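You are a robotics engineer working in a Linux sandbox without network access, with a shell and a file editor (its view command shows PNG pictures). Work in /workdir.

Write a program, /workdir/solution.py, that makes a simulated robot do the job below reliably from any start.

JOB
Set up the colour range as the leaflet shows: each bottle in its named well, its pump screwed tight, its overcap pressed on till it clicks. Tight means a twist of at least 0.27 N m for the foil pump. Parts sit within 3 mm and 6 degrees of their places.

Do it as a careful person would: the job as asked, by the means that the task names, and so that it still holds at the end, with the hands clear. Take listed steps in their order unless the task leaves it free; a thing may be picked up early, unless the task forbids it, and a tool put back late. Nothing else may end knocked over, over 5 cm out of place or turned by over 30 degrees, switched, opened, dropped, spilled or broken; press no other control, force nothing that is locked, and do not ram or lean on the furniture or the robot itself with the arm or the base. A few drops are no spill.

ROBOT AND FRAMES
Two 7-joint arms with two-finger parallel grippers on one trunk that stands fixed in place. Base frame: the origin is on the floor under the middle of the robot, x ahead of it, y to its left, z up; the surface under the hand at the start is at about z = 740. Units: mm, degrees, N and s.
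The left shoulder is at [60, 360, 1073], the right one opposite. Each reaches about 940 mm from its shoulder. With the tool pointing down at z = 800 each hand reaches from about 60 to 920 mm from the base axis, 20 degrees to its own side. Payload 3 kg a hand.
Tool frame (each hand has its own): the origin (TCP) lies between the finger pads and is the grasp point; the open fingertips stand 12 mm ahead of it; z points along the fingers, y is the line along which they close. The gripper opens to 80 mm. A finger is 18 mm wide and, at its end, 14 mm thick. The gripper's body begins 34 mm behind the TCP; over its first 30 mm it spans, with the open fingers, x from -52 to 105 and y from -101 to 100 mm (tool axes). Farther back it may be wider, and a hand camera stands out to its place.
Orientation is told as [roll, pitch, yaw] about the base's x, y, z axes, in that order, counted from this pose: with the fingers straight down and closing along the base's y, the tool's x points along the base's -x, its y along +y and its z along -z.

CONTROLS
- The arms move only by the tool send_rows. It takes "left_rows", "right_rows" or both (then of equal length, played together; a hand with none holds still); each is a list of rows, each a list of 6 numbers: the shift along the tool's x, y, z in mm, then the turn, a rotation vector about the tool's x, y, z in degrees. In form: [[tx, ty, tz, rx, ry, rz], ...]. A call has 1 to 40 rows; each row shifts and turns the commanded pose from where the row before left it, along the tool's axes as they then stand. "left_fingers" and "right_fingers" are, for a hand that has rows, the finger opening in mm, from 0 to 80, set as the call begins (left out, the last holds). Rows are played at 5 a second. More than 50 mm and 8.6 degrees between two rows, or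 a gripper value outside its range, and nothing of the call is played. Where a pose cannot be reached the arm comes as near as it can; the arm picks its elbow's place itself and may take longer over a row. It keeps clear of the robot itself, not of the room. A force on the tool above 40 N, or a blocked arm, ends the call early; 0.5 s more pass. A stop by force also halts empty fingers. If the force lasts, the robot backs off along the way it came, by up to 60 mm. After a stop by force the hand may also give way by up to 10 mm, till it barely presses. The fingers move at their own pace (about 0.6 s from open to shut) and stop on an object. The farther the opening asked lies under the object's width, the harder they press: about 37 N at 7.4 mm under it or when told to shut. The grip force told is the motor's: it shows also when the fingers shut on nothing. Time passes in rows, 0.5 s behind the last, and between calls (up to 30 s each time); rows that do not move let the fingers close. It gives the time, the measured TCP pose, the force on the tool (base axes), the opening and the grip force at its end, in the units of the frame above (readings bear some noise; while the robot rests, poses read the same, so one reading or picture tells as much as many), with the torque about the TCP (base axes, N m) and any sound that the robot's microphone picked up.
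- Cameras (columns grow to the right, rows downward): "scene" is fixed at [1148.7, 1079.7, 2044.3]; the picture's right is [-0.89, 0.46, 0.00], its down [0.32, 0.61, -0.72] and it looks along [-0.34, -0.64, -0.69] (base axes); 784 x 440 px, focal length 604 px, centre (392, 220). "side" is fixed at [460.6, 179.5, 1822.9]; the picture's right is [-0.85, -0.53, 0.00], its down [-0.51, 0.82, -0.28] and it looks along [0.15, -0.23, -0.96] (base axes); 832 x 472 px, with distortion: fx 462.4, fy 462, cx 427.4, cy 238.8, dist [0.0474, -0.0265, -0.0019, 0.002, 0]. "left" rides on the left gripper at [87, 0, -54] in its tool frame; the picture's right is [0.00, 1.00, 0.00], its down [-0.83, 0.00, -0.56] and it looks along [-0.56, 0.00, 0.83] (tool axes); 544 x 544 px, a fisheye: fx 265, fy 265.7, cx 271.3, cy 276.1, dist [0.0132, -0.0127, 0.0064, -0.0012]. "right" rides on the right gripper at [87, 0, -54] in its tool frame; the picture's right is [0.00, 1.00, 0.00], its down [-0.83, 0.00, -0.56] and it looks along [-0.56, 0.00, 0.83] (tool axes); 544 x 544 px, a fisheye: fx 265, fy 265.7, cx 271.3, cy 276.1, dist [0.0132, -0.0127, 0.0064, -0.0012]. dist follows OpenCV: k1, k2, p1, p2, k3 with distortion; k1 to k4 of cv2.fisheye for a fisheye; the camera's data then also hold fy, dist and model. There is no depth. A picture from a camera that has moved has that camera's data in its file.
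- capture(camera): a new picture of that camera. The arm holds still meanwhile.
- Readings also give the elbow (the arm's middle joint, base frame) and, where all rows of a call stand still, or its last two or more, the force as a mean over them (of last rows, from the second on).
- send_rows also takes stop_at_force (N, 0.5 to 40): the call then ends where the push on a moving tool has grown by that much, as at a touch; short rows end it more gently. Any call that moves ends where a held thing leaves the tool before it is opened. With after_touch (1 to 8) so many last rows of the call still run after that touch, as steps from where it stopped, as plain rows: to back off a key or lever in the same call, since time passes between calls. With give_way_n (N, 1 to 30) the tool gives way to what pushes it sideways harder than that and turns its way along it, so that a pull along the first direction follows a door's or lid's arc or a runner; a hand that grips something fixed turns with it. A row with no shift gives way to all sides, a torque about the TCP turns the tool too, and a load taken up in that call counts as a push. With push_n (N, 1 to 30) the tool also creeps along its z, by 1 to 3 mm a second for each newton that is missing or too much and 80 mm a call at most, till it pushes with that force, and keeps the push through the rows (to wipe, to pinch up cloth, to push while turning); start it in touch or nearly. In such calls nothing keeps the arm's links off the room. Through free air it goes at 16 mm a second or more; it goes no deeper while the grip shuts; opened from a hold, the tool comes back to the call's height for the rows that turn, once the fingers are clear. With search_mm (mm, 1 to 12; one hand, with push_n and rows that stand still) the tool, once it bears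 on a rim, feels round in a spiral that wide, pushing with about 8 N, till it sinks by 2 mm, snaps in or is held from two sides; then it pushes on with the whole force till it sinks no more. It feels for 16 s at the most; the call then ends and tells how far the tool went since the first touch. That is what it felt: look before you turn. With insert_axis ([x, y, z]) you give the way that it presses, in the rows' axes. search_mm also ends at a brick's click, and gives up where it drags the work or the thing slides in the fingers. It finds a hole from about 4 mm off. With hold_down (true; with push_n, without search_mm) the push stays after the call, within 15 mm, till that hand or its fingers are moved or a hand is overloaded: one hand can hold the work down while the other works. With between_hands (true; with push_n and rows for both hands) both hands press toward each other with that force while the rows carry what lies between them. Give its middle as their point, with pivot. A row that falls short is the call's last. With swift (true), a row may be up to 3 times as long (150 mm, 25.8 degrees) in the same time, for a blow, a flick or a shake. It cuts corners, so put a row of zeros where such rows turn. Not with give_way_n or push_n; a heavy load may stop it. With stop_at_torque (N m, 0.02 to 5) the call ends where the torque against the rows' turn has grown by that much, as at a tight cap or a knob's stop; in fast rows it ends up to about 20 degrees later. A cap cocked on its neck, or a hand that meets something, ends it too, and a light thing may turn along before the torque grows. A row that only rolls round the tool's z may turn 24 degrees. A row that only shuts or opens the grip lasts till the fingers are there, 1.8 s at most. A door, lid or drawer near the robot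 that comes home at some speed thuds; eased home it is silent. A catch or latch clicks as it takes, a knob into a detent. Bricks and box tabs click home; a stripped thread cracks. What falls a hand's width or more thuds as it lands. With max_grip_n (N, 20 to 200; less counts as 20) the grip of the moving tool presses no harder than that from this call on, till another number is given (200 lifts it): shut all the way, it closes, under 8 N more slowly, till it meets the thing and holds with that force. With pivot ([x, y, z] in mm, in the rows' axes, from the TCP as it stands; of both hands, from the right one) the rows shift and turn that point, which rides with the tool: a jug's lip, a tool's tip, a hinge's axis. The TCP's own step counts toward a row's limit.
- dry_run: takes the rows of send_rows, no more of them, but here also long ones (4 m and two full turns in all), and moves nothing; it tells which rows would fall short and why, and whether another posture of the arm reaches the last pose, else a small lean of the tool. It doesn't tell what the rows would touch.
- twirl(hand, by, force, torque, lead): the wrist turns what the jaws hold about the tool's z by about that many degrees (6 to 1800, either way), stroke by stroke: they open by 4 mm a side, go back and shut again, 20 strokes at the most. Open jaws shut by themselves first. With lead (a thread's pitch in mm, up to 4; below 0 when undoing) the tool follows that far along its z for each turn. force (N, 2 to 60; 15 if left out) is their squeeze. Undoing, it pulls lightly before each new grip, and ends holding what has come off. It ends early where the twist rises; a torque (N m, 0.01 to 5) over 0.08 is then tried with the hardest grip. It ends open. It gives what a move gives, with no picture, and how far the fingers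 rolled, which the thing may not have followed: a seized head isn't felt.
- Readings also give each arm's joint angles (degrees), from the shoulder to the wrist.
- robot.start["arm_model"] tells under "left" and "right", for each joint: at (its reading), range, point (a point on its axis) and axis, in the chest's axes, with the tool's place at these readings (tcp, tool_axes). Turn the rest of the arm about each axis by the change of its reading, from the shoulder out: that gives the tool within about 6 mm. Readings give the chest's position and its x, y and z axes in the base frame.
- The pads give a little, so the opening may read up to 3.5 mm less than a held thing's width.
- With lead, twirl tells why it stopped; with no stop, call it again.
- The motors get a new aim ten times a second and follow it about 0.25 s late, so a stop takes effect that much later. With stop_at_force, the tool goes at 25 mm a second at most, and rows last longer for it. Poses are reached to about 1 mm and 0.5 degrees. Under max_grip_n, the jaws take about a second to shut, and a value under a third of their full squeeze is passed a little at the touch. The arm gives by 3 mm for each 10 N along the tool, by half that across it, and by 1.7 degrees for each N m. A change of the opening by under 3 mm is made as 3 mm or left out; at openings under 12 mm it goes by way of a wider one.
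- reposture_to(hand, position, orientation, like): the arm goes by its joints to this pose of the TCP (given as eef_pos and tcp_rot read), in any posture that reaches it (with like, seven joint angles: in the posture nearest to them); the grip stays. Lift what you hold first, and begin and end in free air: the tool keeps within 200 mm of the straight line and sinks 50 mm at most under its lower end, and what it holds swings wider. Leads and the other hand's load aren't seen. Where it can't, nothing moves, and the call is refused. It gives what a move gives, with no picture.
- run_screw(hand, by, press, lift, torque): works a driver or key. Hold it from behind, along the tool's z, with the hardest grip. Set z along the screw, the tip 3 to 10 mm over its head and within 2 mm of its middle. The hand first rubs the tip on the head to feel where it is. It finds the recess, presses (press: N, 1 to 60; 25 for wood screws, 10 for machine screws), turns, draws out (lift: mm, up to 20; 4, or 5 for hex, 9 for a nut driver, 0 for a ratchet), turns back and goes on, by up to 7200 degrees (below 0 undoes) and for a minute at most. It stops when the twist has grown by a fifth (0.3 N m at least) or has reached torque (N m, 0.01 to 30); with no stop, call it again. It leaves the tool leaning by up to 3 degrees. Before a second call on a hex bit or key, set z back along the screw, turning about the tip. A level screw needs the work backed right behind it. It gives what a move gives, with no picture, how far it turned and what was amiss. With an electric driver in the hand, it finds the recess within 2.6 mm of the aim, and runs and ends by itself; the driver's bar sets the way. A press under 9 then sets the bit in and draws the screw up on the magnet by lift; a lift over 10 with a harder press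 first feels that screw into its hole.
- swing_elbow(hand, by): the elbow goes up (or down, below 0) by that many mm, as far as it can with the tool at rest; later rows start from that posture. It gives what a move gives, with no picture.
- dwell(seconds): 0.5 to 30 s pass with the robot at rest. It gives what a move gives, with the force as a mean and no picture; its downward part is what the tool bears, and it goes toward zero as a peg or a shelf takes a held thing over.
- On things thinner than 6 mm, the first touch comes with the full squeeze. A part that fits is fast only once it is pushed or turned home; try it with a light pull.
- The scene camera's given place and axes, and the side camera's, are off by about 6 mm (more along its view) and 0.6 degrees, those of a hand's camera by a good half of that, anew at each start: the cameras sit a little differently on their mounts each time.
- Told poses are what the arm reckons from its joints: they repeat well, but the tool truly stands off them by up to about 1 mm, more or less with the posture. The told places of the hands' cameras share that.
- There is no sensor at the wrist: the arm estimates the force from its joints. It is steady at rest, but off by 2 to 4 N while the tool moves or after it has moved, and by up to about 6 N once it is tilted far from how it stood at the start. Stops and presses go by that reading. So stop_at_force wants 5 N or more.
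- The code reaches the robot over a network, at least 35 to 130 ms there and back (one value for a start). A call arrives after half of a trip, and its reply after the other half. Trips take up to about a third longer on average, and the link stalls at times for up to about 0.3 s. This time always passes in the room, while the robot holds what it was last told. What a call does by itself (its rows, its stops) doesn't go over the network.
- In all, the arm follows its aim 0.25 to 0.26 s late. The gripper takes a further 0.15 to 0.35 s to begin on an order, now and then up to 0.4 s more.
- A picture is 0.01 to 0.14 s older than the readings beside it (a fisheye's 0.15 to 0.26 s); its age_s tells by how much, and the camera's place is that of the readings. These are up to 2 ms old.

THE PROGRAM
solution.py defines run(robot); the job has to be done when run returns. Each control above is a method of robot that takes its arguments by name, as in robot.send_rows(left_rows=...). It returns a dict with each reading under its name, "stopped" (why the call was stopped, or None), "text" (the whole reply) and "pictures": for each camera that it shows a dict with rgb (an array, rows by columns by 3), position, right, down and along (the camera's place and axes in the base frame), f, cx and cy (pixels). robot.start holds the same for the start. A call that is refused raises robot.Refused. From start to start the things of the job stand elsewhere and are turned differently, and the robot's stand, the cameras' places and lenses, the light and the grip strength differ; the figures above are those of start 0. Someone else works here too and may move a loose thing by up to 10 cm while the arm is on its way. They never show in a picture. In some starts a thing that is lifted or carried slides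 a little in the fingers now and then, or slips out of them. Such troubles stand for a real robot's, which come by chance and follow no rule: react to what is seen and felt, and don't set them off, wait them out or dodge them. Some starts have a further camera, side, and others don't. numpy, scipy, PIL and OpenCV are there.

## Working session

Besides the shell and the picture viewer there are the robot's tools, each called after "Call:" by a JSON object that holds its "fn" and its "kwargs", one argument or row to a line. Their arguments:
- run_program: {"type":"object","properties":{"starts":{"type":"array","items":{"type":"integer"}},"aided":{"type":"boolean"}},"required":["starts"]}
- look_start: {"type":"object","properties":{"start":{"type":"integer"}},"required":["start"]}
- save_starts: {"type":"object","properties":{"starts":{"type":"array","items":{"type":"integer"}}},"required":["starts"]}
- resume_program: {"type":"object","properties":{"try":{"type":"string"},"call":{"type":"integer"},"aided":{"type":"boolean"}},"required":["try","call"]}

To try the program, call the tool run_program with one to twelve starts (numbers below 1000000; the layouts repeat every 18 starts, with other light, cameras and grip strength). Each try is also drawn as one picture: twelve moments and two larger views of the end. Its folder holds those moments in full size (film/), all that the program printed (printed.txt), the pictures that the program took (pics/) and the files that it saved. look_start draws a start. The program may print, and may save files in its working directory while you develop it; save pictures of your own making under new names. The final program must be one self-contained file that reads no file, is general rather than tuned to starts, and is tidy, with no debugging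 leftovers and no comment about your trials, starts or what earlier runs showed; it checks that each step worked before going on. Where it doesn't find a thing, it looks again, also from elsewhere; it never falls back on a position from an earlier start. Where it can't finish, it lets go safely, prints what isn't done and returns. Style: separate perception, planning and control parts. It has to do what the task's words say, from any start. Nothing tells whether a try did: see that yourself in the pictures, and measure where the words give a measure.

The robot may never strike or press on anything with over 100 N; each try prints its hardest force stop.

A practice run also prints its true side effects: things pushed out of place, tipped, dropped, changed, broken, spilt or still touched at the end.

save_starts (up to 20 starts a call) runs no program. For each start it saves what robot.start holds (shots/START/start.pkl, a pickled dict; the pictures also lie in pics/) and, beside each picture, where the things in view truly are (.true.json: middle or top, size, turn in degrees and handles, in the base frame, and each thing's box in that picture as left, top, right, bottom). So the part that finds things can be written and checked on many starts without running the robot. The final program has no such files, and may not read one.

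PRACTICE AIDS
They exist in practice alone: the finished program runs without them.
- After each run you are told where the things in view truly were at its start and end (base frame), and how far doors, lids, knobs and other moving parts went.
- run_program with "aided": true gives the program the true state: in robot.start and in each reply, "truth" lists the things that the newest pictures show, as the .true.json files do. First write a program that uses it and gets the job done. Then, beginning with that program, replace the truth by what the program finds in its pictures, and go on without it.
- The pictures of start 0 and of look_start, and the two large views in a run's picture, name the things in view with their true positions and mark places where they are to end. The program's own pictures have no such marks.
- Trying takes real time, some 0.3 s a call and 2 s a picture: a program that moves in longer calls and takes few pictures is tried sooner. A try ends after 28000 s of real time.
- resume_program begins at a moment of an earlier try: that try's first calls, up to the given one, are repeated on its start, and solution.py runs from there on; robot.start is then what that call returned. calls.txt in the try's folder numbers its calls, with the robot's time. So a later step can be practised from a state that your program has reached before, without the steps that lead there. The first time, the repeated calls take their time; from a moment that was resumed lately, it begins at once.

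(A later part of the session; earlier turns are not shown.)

View /workdir/v/a.png

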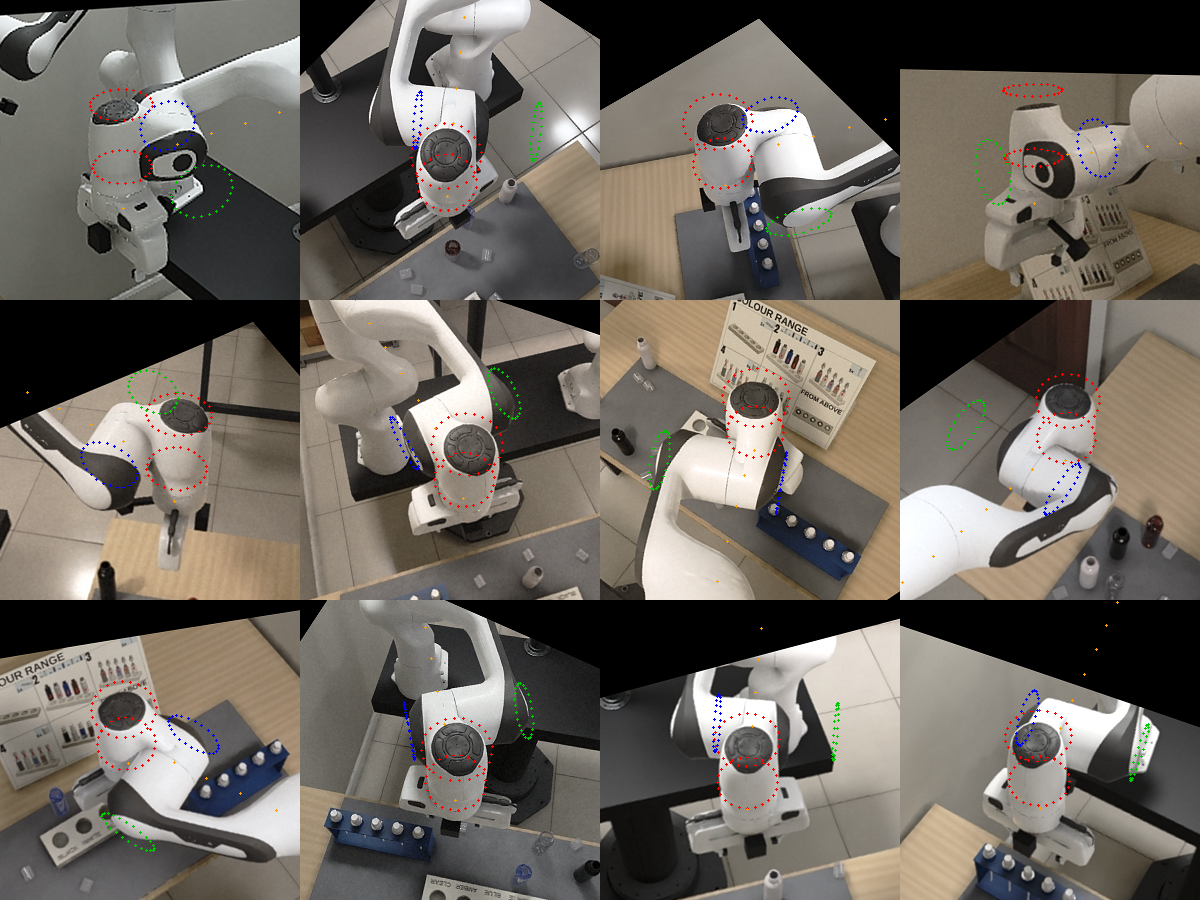

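```bash
cd /workdir && wc -l src/*.py && cat src/a_model.py src/c1_plan.py
```

```text
   386 src/a_model.py
   212 src/b1_view.py
   182 src/b2_parts.py
   188 src/b2b_contour.py
    24 src/b3_leaflet.py
    66 src/b4_looks.py
   286 src/c1_plan.py
   202 src/c2_grips.py
   221 src/d_control.py
    69 src/e1_crew.py
   221 src/e2_eyes.py
   196 src/e3_skills.py
   162 src/e4_job.py
  2415 total
"""Sets up the colour range: bottles into their wells, pumps screwed tight, overcaps clicked on.

The file has five parts: the model of the things, perception, planning, control and the job.
Lengths are in mm, angles in degrees unless a name says otherwise, forces in N.
"""
import copy
import itertools
import math
import warnings
from collections import Counter
from dataclasses import dataclass, field, replace
from functools import cached_property
from typing import NamedTuple

import cv2
import numpy as np
from scipy import ndimage
from scipy.optimize import least_squares, linear_sum_assignment
from scipy.spatial.transform import Rotation, Slerp

# ======================================================================================
# Model: geometry, and the shapes of the things and of the hand
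# ======================================================================================

UP = np.array([0.0, 0.0, 1.0])
SIDES = ("left", "right")


class Trouble(Exception):
    """A step went wrong in a way that a fresh look and another try may mend."""


class Gone(Trouble):
    """A part is not where it should be."""

    def __init__(self, part):
        super().__init__(f"the {part} is not where it was")
        self.part = part


class Refusal(Trouble):
    """The robot would not take an order, and nothing has moved."""


class Stuck(Exception):
    """There is no way to go on with this step."""


def unit(v):
    v = np.asarray(v, float)
    return v / (np.linalg.norm(v, axis=-1, keepdims=True) + 1e-12)


def dot(a, b):
    return (a * b).sum(-1)


def heading(angle):
    """Level unit vector(s) at that angle from the x axis."""
    a = np.radians(angle)
    return np.stack([np.cos(a), np.sin(a), np.zeros_like(a)], -1)


def bearing(v):
    return np.degrees(np.arctan2(v[..., 1], v[..., 0]))


def angle_between(a, b):
    return np.degrees(np.arccos(np.clip(dot(unit(a), unit(b)), -1, 1)))


def turn(axis, angle):
    """Rotation matrix (or matrices) about an axis."""
    return Rotation.from_rotvec(np.radians(angle)[..., None] * unit(axis)).as_matrix()


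def frame(z, x):
    """Axes with that z, and with x as near to the given one as can be."""
    z = unit(z)
    x = unit(x - z * dot(x, z)[..., None])
    z = np.broadcast_to(z, x.shape)
    return np.stack([x, np.cross(z, x), z], -1)


def across(axis):
    """Some unit vector at a right angle to the axis: the most upward one, if it lies."""
    axis = np.asarray(axis, float)
    other = np.where(np.abs(axis[..., 2:]) < 0.9, UP, [1.0, 0.0, 0.0])
    return unit(other - axis * dot(other, axis)[..., None])


def grid(*axes):
    """All combinations of the given values, one to a row."""
    return np.stack(np.meshgrid(*axes, indexing="ij"), -1).reshape(-1, len(axes)).astype(float)


class Pose(NamedTuple):
    """A place and axes; both may have a leading dimension, for many poses at once."""
    p: np.ndarray
    R: np.ndarray

    def at(self, index):
        return Pose(self.p[index], self.R[index])

    def shifted(self, by):
        return Pose(self.p + by, self.R)

    def raised(self, by):
        return self.shifted(np.asarray(by, float)[..., None] * UP)

    def outer(self, points):
        """From this frame into the base frame."""
        points = np.asarray(points, float)
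        origin = self.p[:, None] if self.p.ndim == 2 and points.ndim == 2 else self.p
        return points @ np.swapaxes(self.R, -1, -2) + origin

    def inner(self, points):
        """From the base frame into this one."""
        return (points - self.p) @ self.R


class Shape(NamedTuple):
    """A turned part, as sections (from, to, radius at from, radius at to) along its axis."""
    name: str
    sections: tuple

    @property
    def bottom(self):
        return self.sections[0][0]

    @property
    def top(self):
        return self.sections[-1][1]

    @property
    def radius(self):
        return self.widest[2]

    @property
    def widest(self):
        return max(self.sections, key=lambda section: section[2] + section[3])


BOTTLE = Shape("bottle", ((0, 95, 18.7, 18.7), (95, 106, 18.7, 11), (106, 125, 11.2, 11.2)))
PUMP = Shape("pump", ((-102, 0, 2, 2), (0, 21, 13.5, 13.5), (21, 30, 10, 10), (30, 44, 8, 8)))
CAP = Shape("overcap", ((0, 28, 11.5, 11.5),))
SHAPES = (BOTTLE, PUMP, CAP)

# The station's frame has its origin on the plinth's top, in the middle well; y runs along the wells.
WELL_NAMES = ("black", "white", "blue", "amber", "clear")
WELLS = np.array([[0.0, 64.0 * (2 - i), 0.0] for i in range(5)])
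WELL_RADIUS, WELL_FLOOR, WELL_PLAY = 19.6, -17.0, 2.5
RACK_SLOTS = np.array([[-117.3, -196.5 - 50 * i, 90.0] for i in range(5)])
PLINTH_HEIGHT = 775.0


class Box(NamedTuple):
    x0: float
    x1: float
    y0: float
    y1: float
    top: float

    @property
    def corners(self):
        return np.array([[self.x0, self.y0, self.top], [self.x1, self.y0, self.top],
                         [self.x1, self.y1, self.top], [self.x0, self.y1, self.top]])

    def holds(self, points, margin=0.0):
        x, y = points[..., 0], points[..., 1]
        return (x > self.x0 - margin) & (x < self.x1 + margin) & (y > self.y0 - margin) & (y < self.y1 + margin)


TABLE = Box(-225, 568, -652, 650, -35)
MAT = Box(-214, 105, -440, 440, -25)
PLINTH = Box(-50, 34.7, -165.7, 165.7, 0)
RACK = Box(-141, -94, -424, -168, 90)
RACK_FOOT = Box(-149, -86, -424, -168, -20)
WALLS = (Box(-900, 900, -900, -655, 900), Box(570, 900, -900, 900, 900))
LEAFLET_WIDTH, LEAFLET_HEIGHT, LEAFLET_LEAN, LEAFLET_LEDGE = 421.0, 301.0, 30.0, 5.5

# Heights of one part's foot over that of the part that bears it.
PUMP_SEATED, PUMP_TIGHT = 113.5, 109.0
CAP_RESTING, CAP_CLICKED = 21.0, 20.0
RIM_CATCH = 10.0    # how much higher a pump or an overcap stands when it is caught on the rim that it should go over
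THREAD_LEAD, THREAD_TURN = 3.0, 540.0

# The hand, in the tool's frame.
CAMERA_AT = np.array([87.0, 0.0, -54.0])
CAMERA_DIP = 56.0
FINGER_AHEAD, FINGER_HALF = 11.5, 9.0
PAD_OUTLINE = np.array([(9, 1, 9.1), (9, 9.2, 9.1), (9, 9.2, -5), (-9, 8.6, -5.5), (-9, 1, -5.5)])    # y from its face
HAND_BLOCKS = (((-19, 19), (-102, 102), (-48, -34)), ((-31, 31), (-102, 102), (-115, -48)),
               ((-53, -28), (-20, 20), (-85, -44)), ((75, 110), (-14, 14), (-85, -50)),
               ((28, 80), (-14, 14), (-105, -80)), ((-50, 88), (-62, 62), (-150, -115)),
               ((-44, 44), (-44, 44), (-180, -150)))


def finger_blocks(opening):
    """Each finger as a slim tip and two thicker stretches behind it."""
    half = opening / 2
    steps = ((FINGER_HALF, 15, (-2, FINGER_AHEAD)), (10, 20, (-12, -2)), (10.5, 26, (-34, -12)))
    return tuple(((-x, x), tuple(sorted((side * half, side * (half + thick)))), z)
                 for side in (1, -1) for x, thick, z in steps)


@dataclass(eq=False)
class Part:
    """A bottle, pump or overcap: where its foot is, and which way its axis points from there."""
    shape: Shape
    foot: np.ndarray
    axis: np.ndarray = field(default_factory=UP.copy)
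    colour: str = ""
    tints: np.ndarray = None    # of a bottle: how unlike each colour it looks
    oriented: bool = False      # of an overcap: whether its foot is known to be the open end

    def __str__(self):
        return f"{self.colour} {self.shape.name}".strip()

    def point(self, along):
        return self.foot + np.asarray(along, float)[..., None] * self.axis

    @property
    def middle(self):
        return self.point(self.shape.top / 2)

    @property
    def lying(self):
        return bool(abs(self.axis[2]) < 0.7)

    @property
    def upside_down(self):
        return bool(self.axis[2] <= -0.7)

    def rings(self, along, radius, count=12):
        """Points on circles round the axis: one circle for each place along it."""
        axes = frame(self.axis, across(self.axis))
        circle = heading(np.arange(count) * 360 / count) @ axes.T
        return self.point(along)[:, None] + np.asarray(radius, float)[:, None, None] * circle

    def hulls(self):
        """The corners of each section."""
        return [self.rings([a, b], [ra, rb]).reshape(-1, 3) for a, b, ra, rb in self.shape.sections]

    def distance(self, points):
        """How far the points are from the part's axis, as seen from above."""
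        start, span = self.point(self.shape.bottom)[:2], (self.shape.top - self.shape.bottom) * self.axis[:2]
        share = np.clip((points[..., :2] - start) @ span / (span @ span + 1e-9), 0, 1)
        return np.linalg.norm(points[..., :2] - start - share[..., None] * span, axis=-1)

    def overlaps(self, other):
        core = self.point(np.linspace(5, self.shape.top - 5, 6))
        return other.distance(core).min() < 0.7 * (self.shape.radius + other.shape.radius)

    def seen_from(self, pose):
        return replace(self, foot=pose.inner(self.foot), axis=self.axis @ pose.R)

    def carried_by(self, pose):
        return replace(self, foot=pose.outer(self.foot), axis=pose.R @ self.axis)

    def move_to(self, other):
        self.foot, self.axis = other.foot, other.axis

    def turned_round(self):
        return replace(self, foot=self.point(self.shape.top), axis=-self.axis)

    def raised(self, by):
        return replace(self, foot=self.foot + by * UP)


@dataclass(eq=False)
class Well:
    """One well of the plinth, and how far its work has come."""
    name: str
    floor: np.ndarray
    parts: list = field(default_factory=list)
    turned: float = 0.0     # how far its pump has been screwed down
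    tight: bool = False
    clicked: bool = False

    def has(self, shape):
        return any(part.shape is shape for part in self.parts)

    @property
    def due(self):
        """The shape that is to be worked on next, or None."""
        return BOTTLE if not self.parts else PUMP if not self.tight else CAP if not self.clicked else None

    def seat(self, shape):
        """Where the next part, of that shape, comes to rest."""
        if shape is BOTTLE:
            return Part(BOTTLE, self.floor)
        return Part(shape, self.parts[-1].point(PUMP_SEATED if shape is PUMP else CAP_RESTING))

    def lose(self):
        """Takes its top part off the books; tells the trouble that this is."""
        if len(self.parts) < 3:
            self.turned, self.tight = 0.0, False
        return Gone(self.parts.pop())

    def finished(self):
        """The three parts as they are to end."""
        heights = (0, PUMP_TIGHT, PUMP_TIGHT + CAP_CLICKED)
        return [Part(shape, self.floor + height * UP) for shape, height in zip(SHAPES, heights)]


class World:
    """What is known of the table: the station, the leaflet, the loose parts and the wells."""

    def __init__(self, station):
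        self.station = station
        self.leaflet = None
        self.loose, self.carried = [], []
        self.avoided = []       # rests at which a part could not be set down
        self.searched = False   # whether there is nowhere left to look for what is missing
        self.wells = [Well(name, station.outer(at + WELL_FLOOR * UP)) for name, at in zip(WELL_NAMES, WELLS)]

    @property
    def parts(self):
        return self.loose + [part for well in self.wells for part in well.parts]

    def all_loose(self, shape):
        return [part for part in self.loose if part.shape is shape]

    def missing(self, shape):
        return len(self.wells) - sum(part.shape is shape for part in self.parts + self.carried)

    def knows(self, part):
        """Whether the part takes the room of one that is known, other than by standing on it."""
        return any(part.overlaps(other) and abs(part.middle[2] - other.middle[2]) < 0.5 * other.shape.top for other in self.parts)

    def free_slots(self):
        """The holes of the rack in which no pump is known to hang."""
        return [slot for slot in self.station.outer(RACK_SLOTS)
                if all(np.linalg.norm(pump.foot - slot) > 20 for pump in self.all_loose(PUMP))]

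    def waiting_for(self, shape):
        """The wells in which a part of that shape is the next to go."""
        return [well for well in self.wells if well.due is shape and not well.has(shape)]

    def perches(self, shape):
        """Where a part of that shape can be other than on the ground: in the rack, in a seat, or caught just over one."""
        seats = [well.seat(shape) for well in self.waiting_for(shape)]
        seats = [seat for seat in seats if not any(map(seat.overlaps, self.all_loose(shape)))]
        return seats + [seat.raised(RIM_CATCH) for seat in seats if shape is not BOTTLE] + \
            [Part(PUMP, slot) for slot in self.free_slots() if shape is PUMP]

    def add(self, part):
        """Books a part that was found. A pump or an overcap that has fallen into its seat stays there."""
        for well in self.waiting_for(part.shape):
            if part.shape is not BOTTLE and np.linalg.norm(part.foot - well.seat(part.shape).foot) < RIM_CATCH / 2:
                return well.parts.append(well.seat(part.shape))
        self.loose.append(part)

    def forget(self, part):
        """Takes a loose part off the books; tells the trouble that this is."""
        self.loose.remove(part)
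        return Gone(part)

    def ground(self, points):
        """The height of the table, mat or plinth under each point."""
        local = self.station.inner(points)
        top = np.where(PLINTH.holds(local), PLINTH.top, np.where(MAT.holds(local), MAT.top, TABLE.top))
        return self.station.p[2] + top

    def under_leaflet(self, points):
        stand = Box(0, 200, -LEAFLET_WIDTH / 2, LEAFLET_WIDTH / 2, 0)
        return np.zeros(len(points), bool) if self.leaflet is None else stand.holds(self.leaflet.inner(points))

    def leaflet_hulls(self):
        """The leaflet on its stand, as steps; till it is found, all the room that it may take."""
        if self.leaflet is None:
            return [self.station.outer(Box(110 + 0.55 * up, 570, -450, 380, TABLE.top + up + 27).corners)
                    for up in range(0, 270, 27)]
        slope = math.tan(math.radians(LEAFLET_LEAN))
        top = LEAFLET_HEIGHT * math.cos(math.radians(LEAFLET_LEAN)) + 2
        half = LEAFLET_WIDTH / 2 + 3
        return [self.leaflet.outer(Box(slope * up - 4, 200, -half, half, up + top / 20).corners)
                for up in np.arange(20) * top / 20]

    def fixed_hulls(self):
        """What stands fixed; and, while a bottle is still to be found, all the room in which it may stand."""
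        boxes = [PLINTH, RACK, RACK_FOOT, *WALLS]
        if self.missing(BOTTLE) and not self.searched:
            boxes.append(TABLE._replace(top=MAT.top + BOTTLE.top))
        return [self.station.outer(box.corners) for box in boxes] + self.leaflet_hulls()
< truncated lines 402-425 >
...ckwise

    def room(self, q):
        """How many degrees the tool can still roll counterclockwise, and how many clockwise."""
        return np.sort((np.array([self.low[6], self.high[6]]) - q[6]) / self.roll[6]) * [-1, 1]

    def forward(self, q):
        """The tool's poses, and a point on each joint's axis with that axis."""
        R, shift = np.tile(np.eye(3), (len(q), 1, 1)), np.zeros((len(q), 3))
        points, axes = np.empty((len(q), 7, 3)), np.empty((len(q), 7, 3))
        for i, skew in enumerate(self.skews):
            points[:, i], axes[:, i] = R @ self.points[i] + shift, R @ self.axes[i]
            angle = (q[:, i] - self.zero[i])[:, None, None]
            R = R @ (np.eye(3) + np.sin(angle) * skew + (1 - np.cos(angle)) * (skew @ skew))
            shift = points[:, i] - R @ self.points[i]
        return Pose(R @ self.tool.p + shift, R @ self.tool.R), points, axes

    def solve(self, poses, seed=None):
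        """Joint angles for the poses, near the seed if there is one, and which poses are reached."""
        q = np.array(np.broadcast_to(self.EASY if seed is None else seed, (len(poses.p), 7)))
        if seed is None:
            q = self._descend(poses, q, 16, free=True)[0]
        q, miss = self._descend(poses, q, 16, free=False)
        return q, miss < 1.0

    def _descend(self, poses, q, steps, free):
        """Damped least squares. Left free, the last joint wraps round and the elbow seeks its ease."""
        lever = 300.0
        middle = (self.low[6] + self.high[6]) / 2
        for _ in range(steps):
            tool, points, axes = self.forward(q)
            twist = Rotation.from_matrix(poses.R @ tool.R.transpose(0, 2, 1)).as_rotvec()
            error = np.concatenate([(poses.p - tool.p) / lever, twist], 1)
            miss = np.linalg.norm(error, axis=1) * lever
            if miss.max() < 0.05:
                break
            columns = np.concatenate([np.cross(axes, tool.p[:, None] - points) / lever, axes], 2)
            jacobian = columns.transpose(0, 2, 1)
            ease = (self.EASY - q) * [0, 0, 0.2, 0, 0.03, 0, 0] * free
            rest = error[..., None] - jacobian @ ease[..., None]
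            step = (columns @ np.linalg.solve(jacobian @ columns + 1e-3 * np.eye(6), rest))[..., 0] + ease
            q = q + step * np.minimum(1, 0.5 / (np.abs(step).max(1, keepdims=True) + 1e-9))
            if free:
                q[:, 6] = (q[:, 6] - middle + math.pi) % math.tau + middle - math.pi
                q[:, :6] = np.clip(q[:, :6], self.low[:6], self.high[:6])
            else:
                q = np.clip(q, self.low, self.high)
        return q, miss

    def strain(self, q):
        """How awkward each posture is: near a joint's stop, or with the wrist almost straight."""
        room = np.degrees(np.minimum(q - self.low, self.high - q))
        degrees = np.degrees(q)
        return ((np.clip(25 - room, 0, None) / 10) ** 2).sum(1) + \
            (np.clip(np.abs(degrees[:, 2]) - 35, 0, None) / 20) ** 2 + \
            (np.clip(np.abs(degrees[:, 4]) - 80, 0, None) / 20) ** 2 + \
            (np.clip(np.abs(degrees[:, 5] - 85) - 62, 0, None) / 8) ** 2

    def limb_points(self, q):
        """Points along the middle of the forearm and the wrist."""
        points = self.forward(q)[1]
        share = np.linspace(0, 1, 8)[:, None]
        return np.concatenate([points[:, 3:4] * (1 - share) + points[:, 5:6] * share, points[:, 6:7]], 1)


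class Margin(NamedTuple):
    beside: float
    above: float
    above_ground: float


TIGHT, NEAR, WIDE = Margin(2, 1, 1), Margin(6, 3, 1), Margin(14, 5, 1)
RESTING, ROOMY, LIMB = Margin(32, 20, 1), Margin(32, 28, 45), Margin(70, 62, 62)
CARRYING = Margin(16, 16, 18)   # so low that a part that slips out does not fall far
TRAVEL = Margin(32, 25, 165)    # high enough to pass over a bottle wherever it may have been put


class Relief:
    """Height maps of everything on the table, each grown by a margin."""
    CELL, CORNER, SIZE = 2.0, np.array([-200.0, -1000.0]), (1000, 800)

    def __init__(self, world, parts):
        self.station, self.table = world.station, world.station.p[2] + TABLE.top
        self.mat = world.station.outer(MAT.corners)
        hulls = world.fixed_hulls() + [hull for part in parts for hull in part.hulls()]
        self.hulls = sorted(hulls, key=lambda hull: hull[:, 2].max())
        self.maps = {}

    def _draw(self, margin):
        heights = np.full(self.SIZE, self.table + margin.above_ground, np.float32)
        layers = [(self.mat, margin.above_ground)] + [(hull, margin.above) for hull in self.hulls]
        for hull, above in sorted(layers, key=lambda layer: layer[0][:, 2].max() + layer[1]):
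            grown = (hull[:, None] + margin.beside * heading(np.arange(0, 360, 22.5))).reshape(-1, 3)
            cells = np.round((grown[:, :2] - self.CORNER) / self.CELL).astype(np.int32)
            cv2.fillConvexPoly(heights, cv2.convexHull(cells), float(hull[:, 2].max() + above))
        return heights

    def gap(self, points, margin):
        """How high each set of points stands over the relief; below 0 it is in the way."""
        if margin not in self.maps:
            self.maps[margin] = self._draw(margin)
        cells = np.rint((points[..., :2] - self.CORNER) / self.CELL).astype(np.intp)
        heights = self.maps[margin][np.clip(cells[..., 1], 0, self.SIZE[0] - 1),
                                    np.clip(cells[..., 0], 0, self.SIZE[1] - 1)]
        return (points[..., 2] - heights).min(-1)


def hand_points(opening, load=None):
    """Points all over the hand and what it holds, in the tool's frame."""
    clouds = []
    for block in finger_blocks(opening) + HAND_BLOCKS:
        spacing = 13 if block[2][1] > -100 else 26
        points = grid(*(np.linspace(a, b, math.ceil((b - a) / spacing) + 1) for a, b in block))
        low, high = np.array(block).T
        clouds.append(points[((points == low) | (points == high)).any(1)])
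    if load is not None:
        for a, b, *radii in load.shape.sections:
            along = np.linspace(a, b, math.ceil((b - a) / 20) + 1)
            clouds.append(load.rings(along, np.full(len(along), max(radii)), 8).reshape(-1, 3))
    return np.concatenate(clouds)


class Stop(NamedTuple):
    """A pose for one hand, the posture that reaches it, and how much speaks against it."""
    side: str
    pose: Pose
    q: np.ndarray
    cost: float


class Wish(NamedTuple):
    """A point to look at, and where the camera should be as seen from it."""
    target: np.ndarray
    azimuth: float
    elevation: float
    distance: float


class Planner:
    """Chooses poses that an arm reaches, and that the hand can come down to and leave upward."""
    PARK = {"left": (330.0, 470.0, 1190.0), "right": (330.0, -430.0, 1190.0)}
    # How bad it is for a part to slip out: by its height over the table, and by its place from the brink to the leaflet.
    HARM_BY_FALL, HARM_BY_X = ((29, 45, 220), (50, 220, 400)), ((-400, -135, -50, 50), (500, 0, 0, 60))

    def __init__(self, start):
        self.chains = {side: Chain(start, side) for side in SIDES}

    def rate(self, side, poses, relief, opening, rise=0.0):
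        """The cost of each pose (infinite where it cannot be had) and its posture."""
        chain = self.chains[side]
        cost, q = np.full(len(poses.p), np.inf), np.zeros((len(poses.p), 7))
        points = poses.outer(hand_points(opening))
        free = np.flatnonzero(relief.gap(points, TIGHT) >= 0)
        if not len(free):
            return cost, q
        poses, points = poses.at(free), points[free]
        q[free], reached = chain.solve(poses)
        lift = np.maximum(np.broadcast_to(rise, cost.shape)[free], -relief.gap(points, TRAVEL))
        raised, reached_above = chain.solve(poses.raised(lift), q[free])
        clear = relief.gap(chain.limb_points(q[free]), LIMB) >= 0
        crowding = 6.0 * (relief.gap(points, NEAR) < 0) + 1.5 * (relief.gap(points, WIDE) < 0)
        strain = np.maximum(chain.strain(q[free]), chain.strain(raised))
        cost[free] = np.where(reached & reached_above & clear, crowding + strain, np.inf)
        return cost, q

    def best(self, side, poses, relief, opening, now, extra=0.0, rise=0.0):
        """The best of the poses, or None; those near the posture that the arm has now are preferred."""
        cost, q = self.rate(side, poses, relief, opening, rise)
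        cost = cost + extra + 0.5 * np.abs(q - now).max(1)
        index = int(cost.argmin())
        return Stop(side, poses.at(index), q[index], cost[index]) if np.isfinite(cost[index]) else None

    def parking(self, side):
        pose = Pose(np.array([self.PARK[side]]), frame(-UP, heading([180.0])))
        return Stop(side, pose.at(0), self.chains[side].solve(pose)[0][0], 0.0)

    def upright(self, side, place, relief, opening, now):
        """The best upright pose at the place, or None."""
        poses = Pose(np.tile(place, (24, 1)), frame(-UP, heading(np.arange(24) * 15.0)))
        return self.best(side, poses, relief, opening, now)

    def wound_back(self, stop):
        """The same stop, with the wrist rolled counterclockwise as far as it goes."""
        chain = self.chains[stop.side]
        back = chain.room(stop.q)[0] - 10
        return stop._replace(pose=Pose(stop.pose.p, stop.pose.R @ turn(UP, -back)), q=stop.q - back * chain.roll)

    def elbow_up(self, side, pose, now):
        """If the elbow has strayed far to one side, the posture in which it is up again at the same pose."""
        seed = np.r_[now[0] + now[2], now[1], 0.0, now[3:]]
        (q,), (reached,) = self.chains[side].solve(Pose(pose.p[None], pose.R[None]), seed)
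        return q if reached and abs(now[2]) - abs(q[2]) > math.radians(30) else None

    def swing(self, side, pose, now, pivot, relief, opening):
        """How far the hand can swing each way round an upright axis through the pivot."""
        chain, angles = self.chains[side], np.arange(-110.0, 111.0, 5.0)
        poses = Pose(pivot + turn(UP, angles) @ (pose.p - pivot), turn(UP, angles) @ pose.R)
        q, reached = chain.solve(poses, now + np.outer(angles * pose.R[2, 2], chain.roll))
        free = reached & (np.abs(q - now)[:, :6].max(1) < 0.45) & (relief.gap(chain.limb_points(q), LIMB) >= 0) & \
            (relief.gap(poses.outer(hand_points(opening)), NEAR) >= 0)
        return (min(-5.0, angles[~free & (angles < 0)].max(initial=-115) + 5),
                max(5.0, angles[~free & (angles > 0)].min(initial=115) - 5))

    def viewpoint(self, side, relief, blinds, wish, now, load, opening):
        """A pose for the hand's camera as near to the wished one as can be, with none of the blinds in sight."""
        swing, climb, stretch, aim = grid((0, -25, 25, -50, 50, -90, 90, -135, 135, 180), (0, -12, 14, 28),
                                          (1, 1.25, 1.55, 2), (8, -10, 26)).T
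        out, steep = heading(wish.azimuth + swing), np.minimum(wish.elevation + climb, 86)
        rays = np.cos(np.radians(steep))[:, None] * out + np.sin(np.radians(steep))[:, None] * UP
        eyes = wish.target + (wish.distance * stretch)[:, None] * rays
        R = frame(-UP, out) @ turn([0, 1, 0], steep - CAMERA_DIP - aim)
        poses = Pose(eyes - R @ CAMERA_AT, R)
        sight = wish.target + rays[:, None] * np.arange(25.0, 300.0, 6.0)[:, None]
        extra = np.abs(swing) / 20 + np.abs(climb) / 12 + 4 * (stretch - 1) + np.abs(aim - 8) / 30 + \
            4.0 * (blinds.gap(sight, NEAR) < 0) + 3.0 * (blinds.gap(sight, WIDE) < 0)
        extra[relief.gap(poses.outer(hand_points(opening, load)), ROOMY) < 0] = np.inf
        wanted = np.argsort(extra)[:200]
        return self.best(side, poses.at(wanted), relief, opening, now, extra[wanted])

    def low_routes(self, start, q, stop, relief, body):
        """Ways on which a load stays close over the ground, round things and off the table's edge: the best first."""
        chain, steps = self.chains[stop.side], np.arange(61)
        joints = np.linspace(q, stop.q, len(steps))
        swept = chain.forward(joints)[0]
        straight = Pose(np.linspace(start.p, stop.pose.p, len(steps)), np.array([start.R, *swept.R[1:-1], stop.pose.R]))
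        points, limbs = straight.outer(body), chain.limb_points(joints) + (straight.p - swept.p)[:, None]
        lanes = 5.0 * np.arange(-32, 33)[:, None] * unit(np.cross(UP, stop.pose.p - start.p))
        lifts = -np.array([np.minimum(relief.gap(points + lane, CARRYING), relief.gap(limbs + lane, LIMB)) for lane in lanes])
        bends = np.array([np.interp(steps, [0, 12, 30, 48, 60], row) for row in np.eye(5)[1:4]])
        chosen = grid(*[np.arange(-32, 33, 4)] * 3) @ bends
        places = straight.p + (lanes[33] * chosen[..., None]) + lifts[np.rint(chosen).astype(int) + 32, steps, None] * UP
        places[..., 2] = ndimage.grey_closing(ndimage.maximum_filter1d(places[..., 2], 3), (1, 9))
        falls = places[..., 2] - straight.p[:, 2] + points[..., 2].min(1) - relief.table
        harm = np.interp(falls, *self.HARM_BY_FALL) + np.interp(relief.station.inner(places)[..., 0], *self.HARM_BY_X)
        costs = dot(np.linalg.norm(np.diff(places, axis=1), axis=-1), harm[:, 1:])
        for index in np.argsort(costs)[[0, 10, 40, 150]]:
            path = Pose(places[index], straight.R)
            postures, reached = chain.solve(path, joints)
            if reached.all() and relief.gap(chain.limb_points(postures), LIMB).min() > -12:
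                yield path

    def routes(self, start, q, stop, relief, body):
        """Ways from above the start to above the stop, clear of everything: the direct one first."""
        chain = self.chains[stop.side]
        ends = Pose(np.array([start.p, stop.pose.p]), np.array([start.R, stop.pose.R]))
        ends = ends.raised(np.maximum(0, -relief.gap(ends.outer(body), TRAVEL)))
        (first, last), _ = chain.solve(ends, np.array([q, stop.q]))
        halfway = (first + last) / 2
        drawn_in = np.r_[halfway[0], Chain.EASY[1:6], halfway[6]]
        for postures in ((first, last), (first, drawn_in, last)):
            legs = [np.linspace(a, b, math.ceil(np.degrees(np.abs(b - a)).max() / 2.5) + 2)
                    for a, b in itertools.pairwise(postures)]
            joints = np.concatenate(legs)
            path = chain.forward(joints)[0]
            share = np.linspace(0, 1, len(joints))[:, None]
            path = path.shifted((ends.p[0] - path.p[0]) * (1 - share) + (ends.p[1] - path.p[-1]) * share)
            path.R[[0, -1]] = ends.R
            lack = np.maximum(-relief.gap(path.outer(body), TRAVEL), -relief.gap(chain.limb_points(joints), LIMB))
            lack = ndimage.maximum_filter1d(np.maximum(lack, 0), 3)
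            lift = np.minimum(np.maximum.accumulate(lack), np.maximum.accumulate(lack[::-1])[::-1])
            path = path.raised(lift)
            if lift.max() < 250 and chain.solve(path, joints)[1].all():
                yield path
```

```bash
cd /workdir && cat src/c2_grips.py src/e1_crew.py
```

```text
class Fit(NamedTuple):
    """How the fingers take a shape."""
    height: float       # of the tool over its foot, in an untilted grip
    lowest: float       # how near to its foot they may come
    width: float
    opening: float
    squeezes: tuple     # gently first, so that the part finds its place between them


FITS = {BOTTLE: Fit(118.0, 106.5, 22.4, 42.0, (20.0, 200.0)), PUMP: Fit(18.0, 4.5, 27.0, 41.0, (20.0, 200.0)),
        CAP: Fit(16.0, 4.5, 23.0, 37.0, (20.0,))}
BY_BODY = FITS[BOTTLE]._replace(width=36.4, opening=54.0, squeezes=(20.0,))
BY_HEAD = FITS[PUMP]._replace(lowest=30.5, width=15.4, opening=29.0, squeezes=(20.0,))
BY_ENDS = FITS[CAP]._replace(width=CAP.top)
SPINS = np.arange(0.0, 360.0, 15.0)


class Grip(NamedTuple):
    """A way to hold a part: where it then is in the tool's frame, how the fingers take it, and what speaks against it."""
    held: Part
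    fit: Fit
    cost: float


def grip_across(shape, tilt, along, fit, cost):
    """A grip across the axis, so far from the foot. Untilted, the hand comes from the top; tilted, it spares the ground."""
    sine, cosine = math.sin(math.radians(tilt)), math.cos(math.radians(tilt))
    ahead = max(0.0, FINGER_AHEAD * abs(sine) + FINGER_HALF * abs(cosine) + 2.5 - shape.radius) * (abs(tilt) >= 45)
    axis = np.array([sine, 0.0, -cosine])
    foot = ahead * np.array([np.sign(tilt) * cosine, 0.0, abs(sine)]) - along * axis
    return Grip(Part(shape, foot, axis), fit, cost + abs(tilt) / 60)


def upper_grip(shape, tilt, fit, cost=0.0):
    """A grip that leaves the part's foot free to be put together with the others."""
    slant = math.radians(abs(tilt))
    along = fit.lowest + FINGER_AHEAD * abs(math.cos(slant)) + FINGER_HALF * math.sin(slant) if tilt else fit.height
    return grip_across(shape, tilt, along if abs(tilt) <= 90 else shape.top - along, fit, cost)


def both_ways(*tilts):
    return [sign * tilt for tilt in tilts for sign in (1, -1)]


def grips_for(shape):
    """The usual grips, and those that only serve to get a part out of an awkward place."""
    grips = [upper_grip(shape, tilt, FITS[shape], 2.0 * (shape is PUMP and tilt != 0))
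             for tilt in [0] + both_ways(15, 30, 45, 52, 60, 68, 75, 90)]
    if shape is BOTTLE:
        grips += [grip_across(BOTTLE, tilt, 30.0, BY_BODY, 3.0) for tilt in both_ways(90, 105, 120)]
    if shape is PUMP:
        grips += [upper_grip(PUMP, tilt, BY_HEAD, 6.0) for tilt in both_ways(52, 60, 75, 90)]
    if shape is CAP:
        grips += [upper_grip(CAP, tilt, FITS[CAP]) for tilt in both_ways(105, 120, 135, 150) + [180]]
        grips += [grip_across(CAP, tilt, along, FITS[CAP], 3.0) for tilt in both_ways(75, 105) for along in (7.0, 21.0)]
        grips += [Grip(Part(CAP, np.array([aside, -sign * CAP.top / 2, 6.5]), np.array([0.0, sign, 0.0])), BY_ENDS,
                       4.0 + abs(aside) / 3) for sign in (1, -1) for aside in (0.0, 5.0, -5.0)]
    return grips


def holding(helds, part):
    """The tool's poses in which each of the held parts coincides with the part: a full turn round its axis."""
    axes, feet = np.array([held.axis for held in helds]), np.array([held.foot for held in helds])
    R = frame(part.axis, across(part.axis)) @ turn(UP, SPINS) @ np.swapaxes(frame(axes, across(axes)), 1, 2)[:, None]
    return Pose((part.foot - (R @ feet[:, None, :, None])[..., 0]).reshape(-1, 3), R.reshape(-1, 3, 3))


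def aligned(pose, held, part):
    """The pose nearest to the given one in which the held part coincides with the part."""
    axis = pose.R @ held.axis
    R = turn(np.cross(axis, part.axis), angle_between(axis, part.axis)) @ pose.R
    return Pose(part.foot - R @ held.foot, R)


class Transfer(NamedTuple):
    """One hand takes a part in a grip and brings it to a goal."""
    part: Part
    goal: Part
    grip: Grip
    pick: Stop
    cost: float


def cheapest(choices):
    return min(filter(None, choices), key=lambda choice: choice.cost, default=None)


class Handling:
    """Plans how parts get from where they are to where they belong, if need be by way of a free spot on the mat."""
    SPOTS = grid(np.arange(-175, 70, 30), np.arange(-110, 380, 30), [0])

    def __init__(self, planner, world):
        self.planner, self.world = planner, world

    def _rate(self, side, grips, part, relief):
        """Poses, costs and postures, by grip and by spin, for having the part where it is."""
        poses = holding([grip.held for grip in grips], part)
        openings = np.repeat([grip.fit.opening for grip in grips], len(SPINS))
        cost, q = np.full(len(poses.p), np.inf), np.zeros((len(poses.p), 7))
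        rise = -relief.gap(np.vstack(part.hulls()), TRAVEL)
        for opening in set(openings):
            level = np.flatnonzero((openings == opening) & (np.abs(poses.R[:, 2, 1]) < (0.05 if part.lying else 0.4)))
            if len(level):
                cost[level], q[level] = self.planner.rate(side, poses.at(level), relief, opening, rise)
        return poses, cost.reshape(len(grips), -1), q.reshape(len(grips), -1, 7)

    def _grip_costs(self, side, part, relief):
        return self._rate(side, grips_for(part.shape), part, relief)[1].min(1)

    def pick_cost(self, part, relief):
        own = [grip.cost for grip in grips_for(part.shape)]
        return min((self._grip_costs(side, part, relief) + own).min() for side in SIDES)

    def transfer(self, part, goals, at_part, at_goal, penalties=itertools.repeat(0.0)):
        """The cheapest way for one hand to bring the part to one of the goals, or None."""
        choices = []
        for side in SIDES:
            grips = grips_for(part.shape)
            grips = list(itertools.compress(grips, np.isfinite(self._grip_costs(side, part, at_part))))
            if not grips:
                continue
            own = np.array([grip.cost for grip in grips])
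            poses, picks, q_pick = self._rate(side, grips, part, at_part)
            for goal, penalty in zip(goals, penalties):
                _, puts, q_put = self._rate(side, grips, goal, at_goal)
                cost = (picks + own[:, None])[:, :, None] + puts[:, None] + \
                    0.5 * np.abs(q_pick[:, :, None] - q_put[:, None]).max(-1)
                i, j, k = np.unravel_index(cost.argmin(), cost.shape)
                if np.isfinite(cost[i, j, k]):
                    pick = Stop(side, poses.at(i * len(SPINS) + j), q_pick[i, j], picks[i, j])
                    choices.append(Transfer(part, goal, grips[i], pick, cost[i, j, k] + penalty))
        return cheapest(choices)

    def way_out(self, part):
        """The first move of a part that is picked up. A pump's tube comes out of the rack or a bottle lengthwise."""
        tube = self.world.station.inner(part.point(np.linspace(PUMP.bottom, 0, 10)))
        if part.shape is PUMP and (not part.lying or RACK.holds(tube).any()):
            return (20 - PUMP.bottom) * unit(part.axis + max(0.0, 0.45 - part.axis[2]) * UP)
        return 20 * UP

    def put(self, side, held, goal, relief, now):
        """The best stop at which a hand has what it holds at the goal, or None."""
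        poses, cost, q = self._rate(side, [Grip(held, FITS[held.shape], 0.0)], goal, relief)
        cost = cost[0] + 0.5 * np.abs(q[0] - now).max(1)
        index = int(cost.argmin())
        return Stop(side, poses.at(index), q[0, index], cost[index]) if np.isfinite(cost[index]) else None

    def free_spots(self, part, shun):
        """A few spots of the mat, as far from the other parts and from each other as can be."""
        local = self.SPOTS[~PLINTH.holds(self.SPOTS, 55) & ~RACK.holds(self.SPOTS, 100)]
        spots = self.world.station.outer(local)
        room = np.minimum(130, 0.6 * part.distance(spots) + 30)
        free = np.ones(len(spots), bool)
        for other in self.world.parts + self.world.avoided + [well.finished()[0] for well in self.world.wells]:
            if other is not part:
                room = np.minimum(room, other.distance(spots) + 45 * (other.lying or other.shape is CAP))
                free &= other.distance(spots) > (170 if other in shun else other.shape.radius + 28)
        chosen = []
        for spot in spots[free][np.argsort((0.05 * np.abs(local[:, 1]) - room)[free], kind="stable")]:
            if len(chosen) < 6 and all(np.linalg.norm(spot - other) > 75 for other in chosen):
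                chosen.append(spot)
        return chosen

    def rests(self, part, relief, shun=()):
        """Ways for the part to rest on the mat, clear of everything, or in the rack."""
        ways = [(False, 0)] * (part.shape is not PUMP and part.oriented)
        ways += [(True, angle) for angle in range(0, 360, 45)] * (part.shape is not BOTTLE or part.lying)
        rests = []
        for spot, (lying, angle) in itertools.product(self.free_spots(part, shun), ways):
            rest = at_rest(self.world, part.shape, lying, [*spot[:2], angle])
            core = rest.point(np.linspace(rest.shape.bottom, rest.shape.top, 12)) + 2 * UP
            if relief.gap(core, RESTING) >= 0 and MAT.holds(self.world.station.inner(core), -15).all():
                rests.append(rest)
        rests += [rest.turned_round() for rest in rests if part.shape is CAP and part.axis[2] < 0 and not rest.lying]
        return rests + [Part(PUMP, slot) for slot in self.world.free_slots() if part.shape is PUMP]

    def upsetting_cost(self, rest, relief):
        """If an overcap stands upside down there: the cost of a grip so slanting that it can be laid on its side."""
        if not rest.upside_down:
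            return 0.0
        slanting = [grip for grip in grips_for(CAP) if 0.1 < grip.held.axis[2] < 0.6]
        return min(20.0, *(self._rate(side, slanting, rest, relief)[1].min() for side in SIDES))

    def refuge(self, side, held, pose, now, relief):
        """The rest, upright if it can be, at which a hand best sets down what it holds."""
        stops = [(self.put(side, held, rest, relief, now), rest) for rest in self.rests(held.carried_by(pose), relief)]
        costs = [(stop.cost + 8.0 * (1 - rest.axis[2]) + self.upsetting_cost(rest, relief), index)
                 for index, (stop, rest) in enumerate(stops) if stop]
        if not costs:
            raise Trouble(f"there is no free spot for the {held}")
        return stops[min(costs)[1]][1]

    def detour(self, part, goal, now, later, at_goal, shun=()):
        """The first leg of a way to the goal by a free spot, with the cost of both legs; or None."""
        own = np.array([grip.cost for grip in grips_for(part.shape)])
        ends = {side: self._grip_costs(side, goal, at_goal) + own for side in SIDES}
        rests = self.rests(part, now, shun)
        onward = [min(40.0, *((self._grip_costs(side, rest, later) + ends[side]).min() for side in SIDES)) +
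                  2.0 * rest.lying + self.upsetting_cost(rest, later) for rest in rests]
        return self.transfer(part, rests, now, now, onward)


# ======================================================================================
# The job: getting about, looking, handling, and the order of the work
# ======================================================================================

class Arms:
    """Both arms: one works while the other keeps out of its way."""

    def __init__(self, robot):
        self.link = Link(robot)
        self.hands = {side: Hand(self.link, side) for side in SIDES}
        self.planner = Planner(robot.start)
        self.world = None
        self.active = "left"

    def relief(self, without=()):
        return Relief(self.world, [part for part in self.world.parts if part not in without])

    def use(self, side):
        if self.active != side:
            self.park(SIDES[1 - SIDES.index(side)])
            self.active = side
        return self.hands[side]

    def park(self, side):
        hand, stop = self.hands[side], self.planner.parking(side)
        if np.linalg.norm(hand.pose.p - stop.pose.p) > 10 and not self._travel(stop):
            self.rise(hand, 90)
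            if not (hand.reposture(stop.pose, stop.q) or hand.reposture(stop.pose)):
                raise Trouble(f"the {side} arm finds no way to its parking place")

    def rise(self, hand, more=0.0):
        """Straight up, clear of everything."""
        lack = more - self.relief().gap(hand.pose.outer(hand_points(hand.width, hand.load)), TRAVEL)
        if lack > 1:
            hand.shift(lack * UP, Hand.BRISK)

    def straighten(self, hand):
        """Brings an elbow that has strayed sideways up again, if it can be done, so that it keeps off the walls."""
        if self.planner.elbow_up(hand.side, hand.pose, hand.joints) is not None:
            self.rise(hand, 40)
            q = self.planner.elbow_up(hand.side, hand.pose, hand.joints)
            if q is not None:
                hand.reposture(hand.pose, q)

    def _travel(self, stop, opening=None):
        hand = self.hands[stop.side]
        self.straighten(hand)
        ask = hand.aim, hand.joints, stop, self.relief(), hand_points(max(hand.width, opening or 0), hand.load)
        ways = [(self.planner.routes, Hand.FAST)]
        if hand.load is not None and hand.load.shape is not PUMP:     # a pump's tube keeps it high, whatever the way
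            ways.insert(0, (self.planner.low_routes, Hand.LADEN))
        for routes, step in ways:
            for path in routes(*ask):
                if hand.can_follow(path, stop.pose):
                    hand.travel(path, step, opening)
                    return True
        return False

    def go_above(self, stop, opening=None):
        """Brings a hand over a stop, at a height that is clear of everything; if need be, by way of its parking place."""
        hand = self.use(stop.side)
        if not self._travel(stop, opening):
            self.park(stop.side)
            hand.reposture(*self.planner.parking(stop.side)[1:3])
            if not self._travel(stop, opening):
                raise Trouble(f"no route for the {stop.side} arm")
        return hand
```

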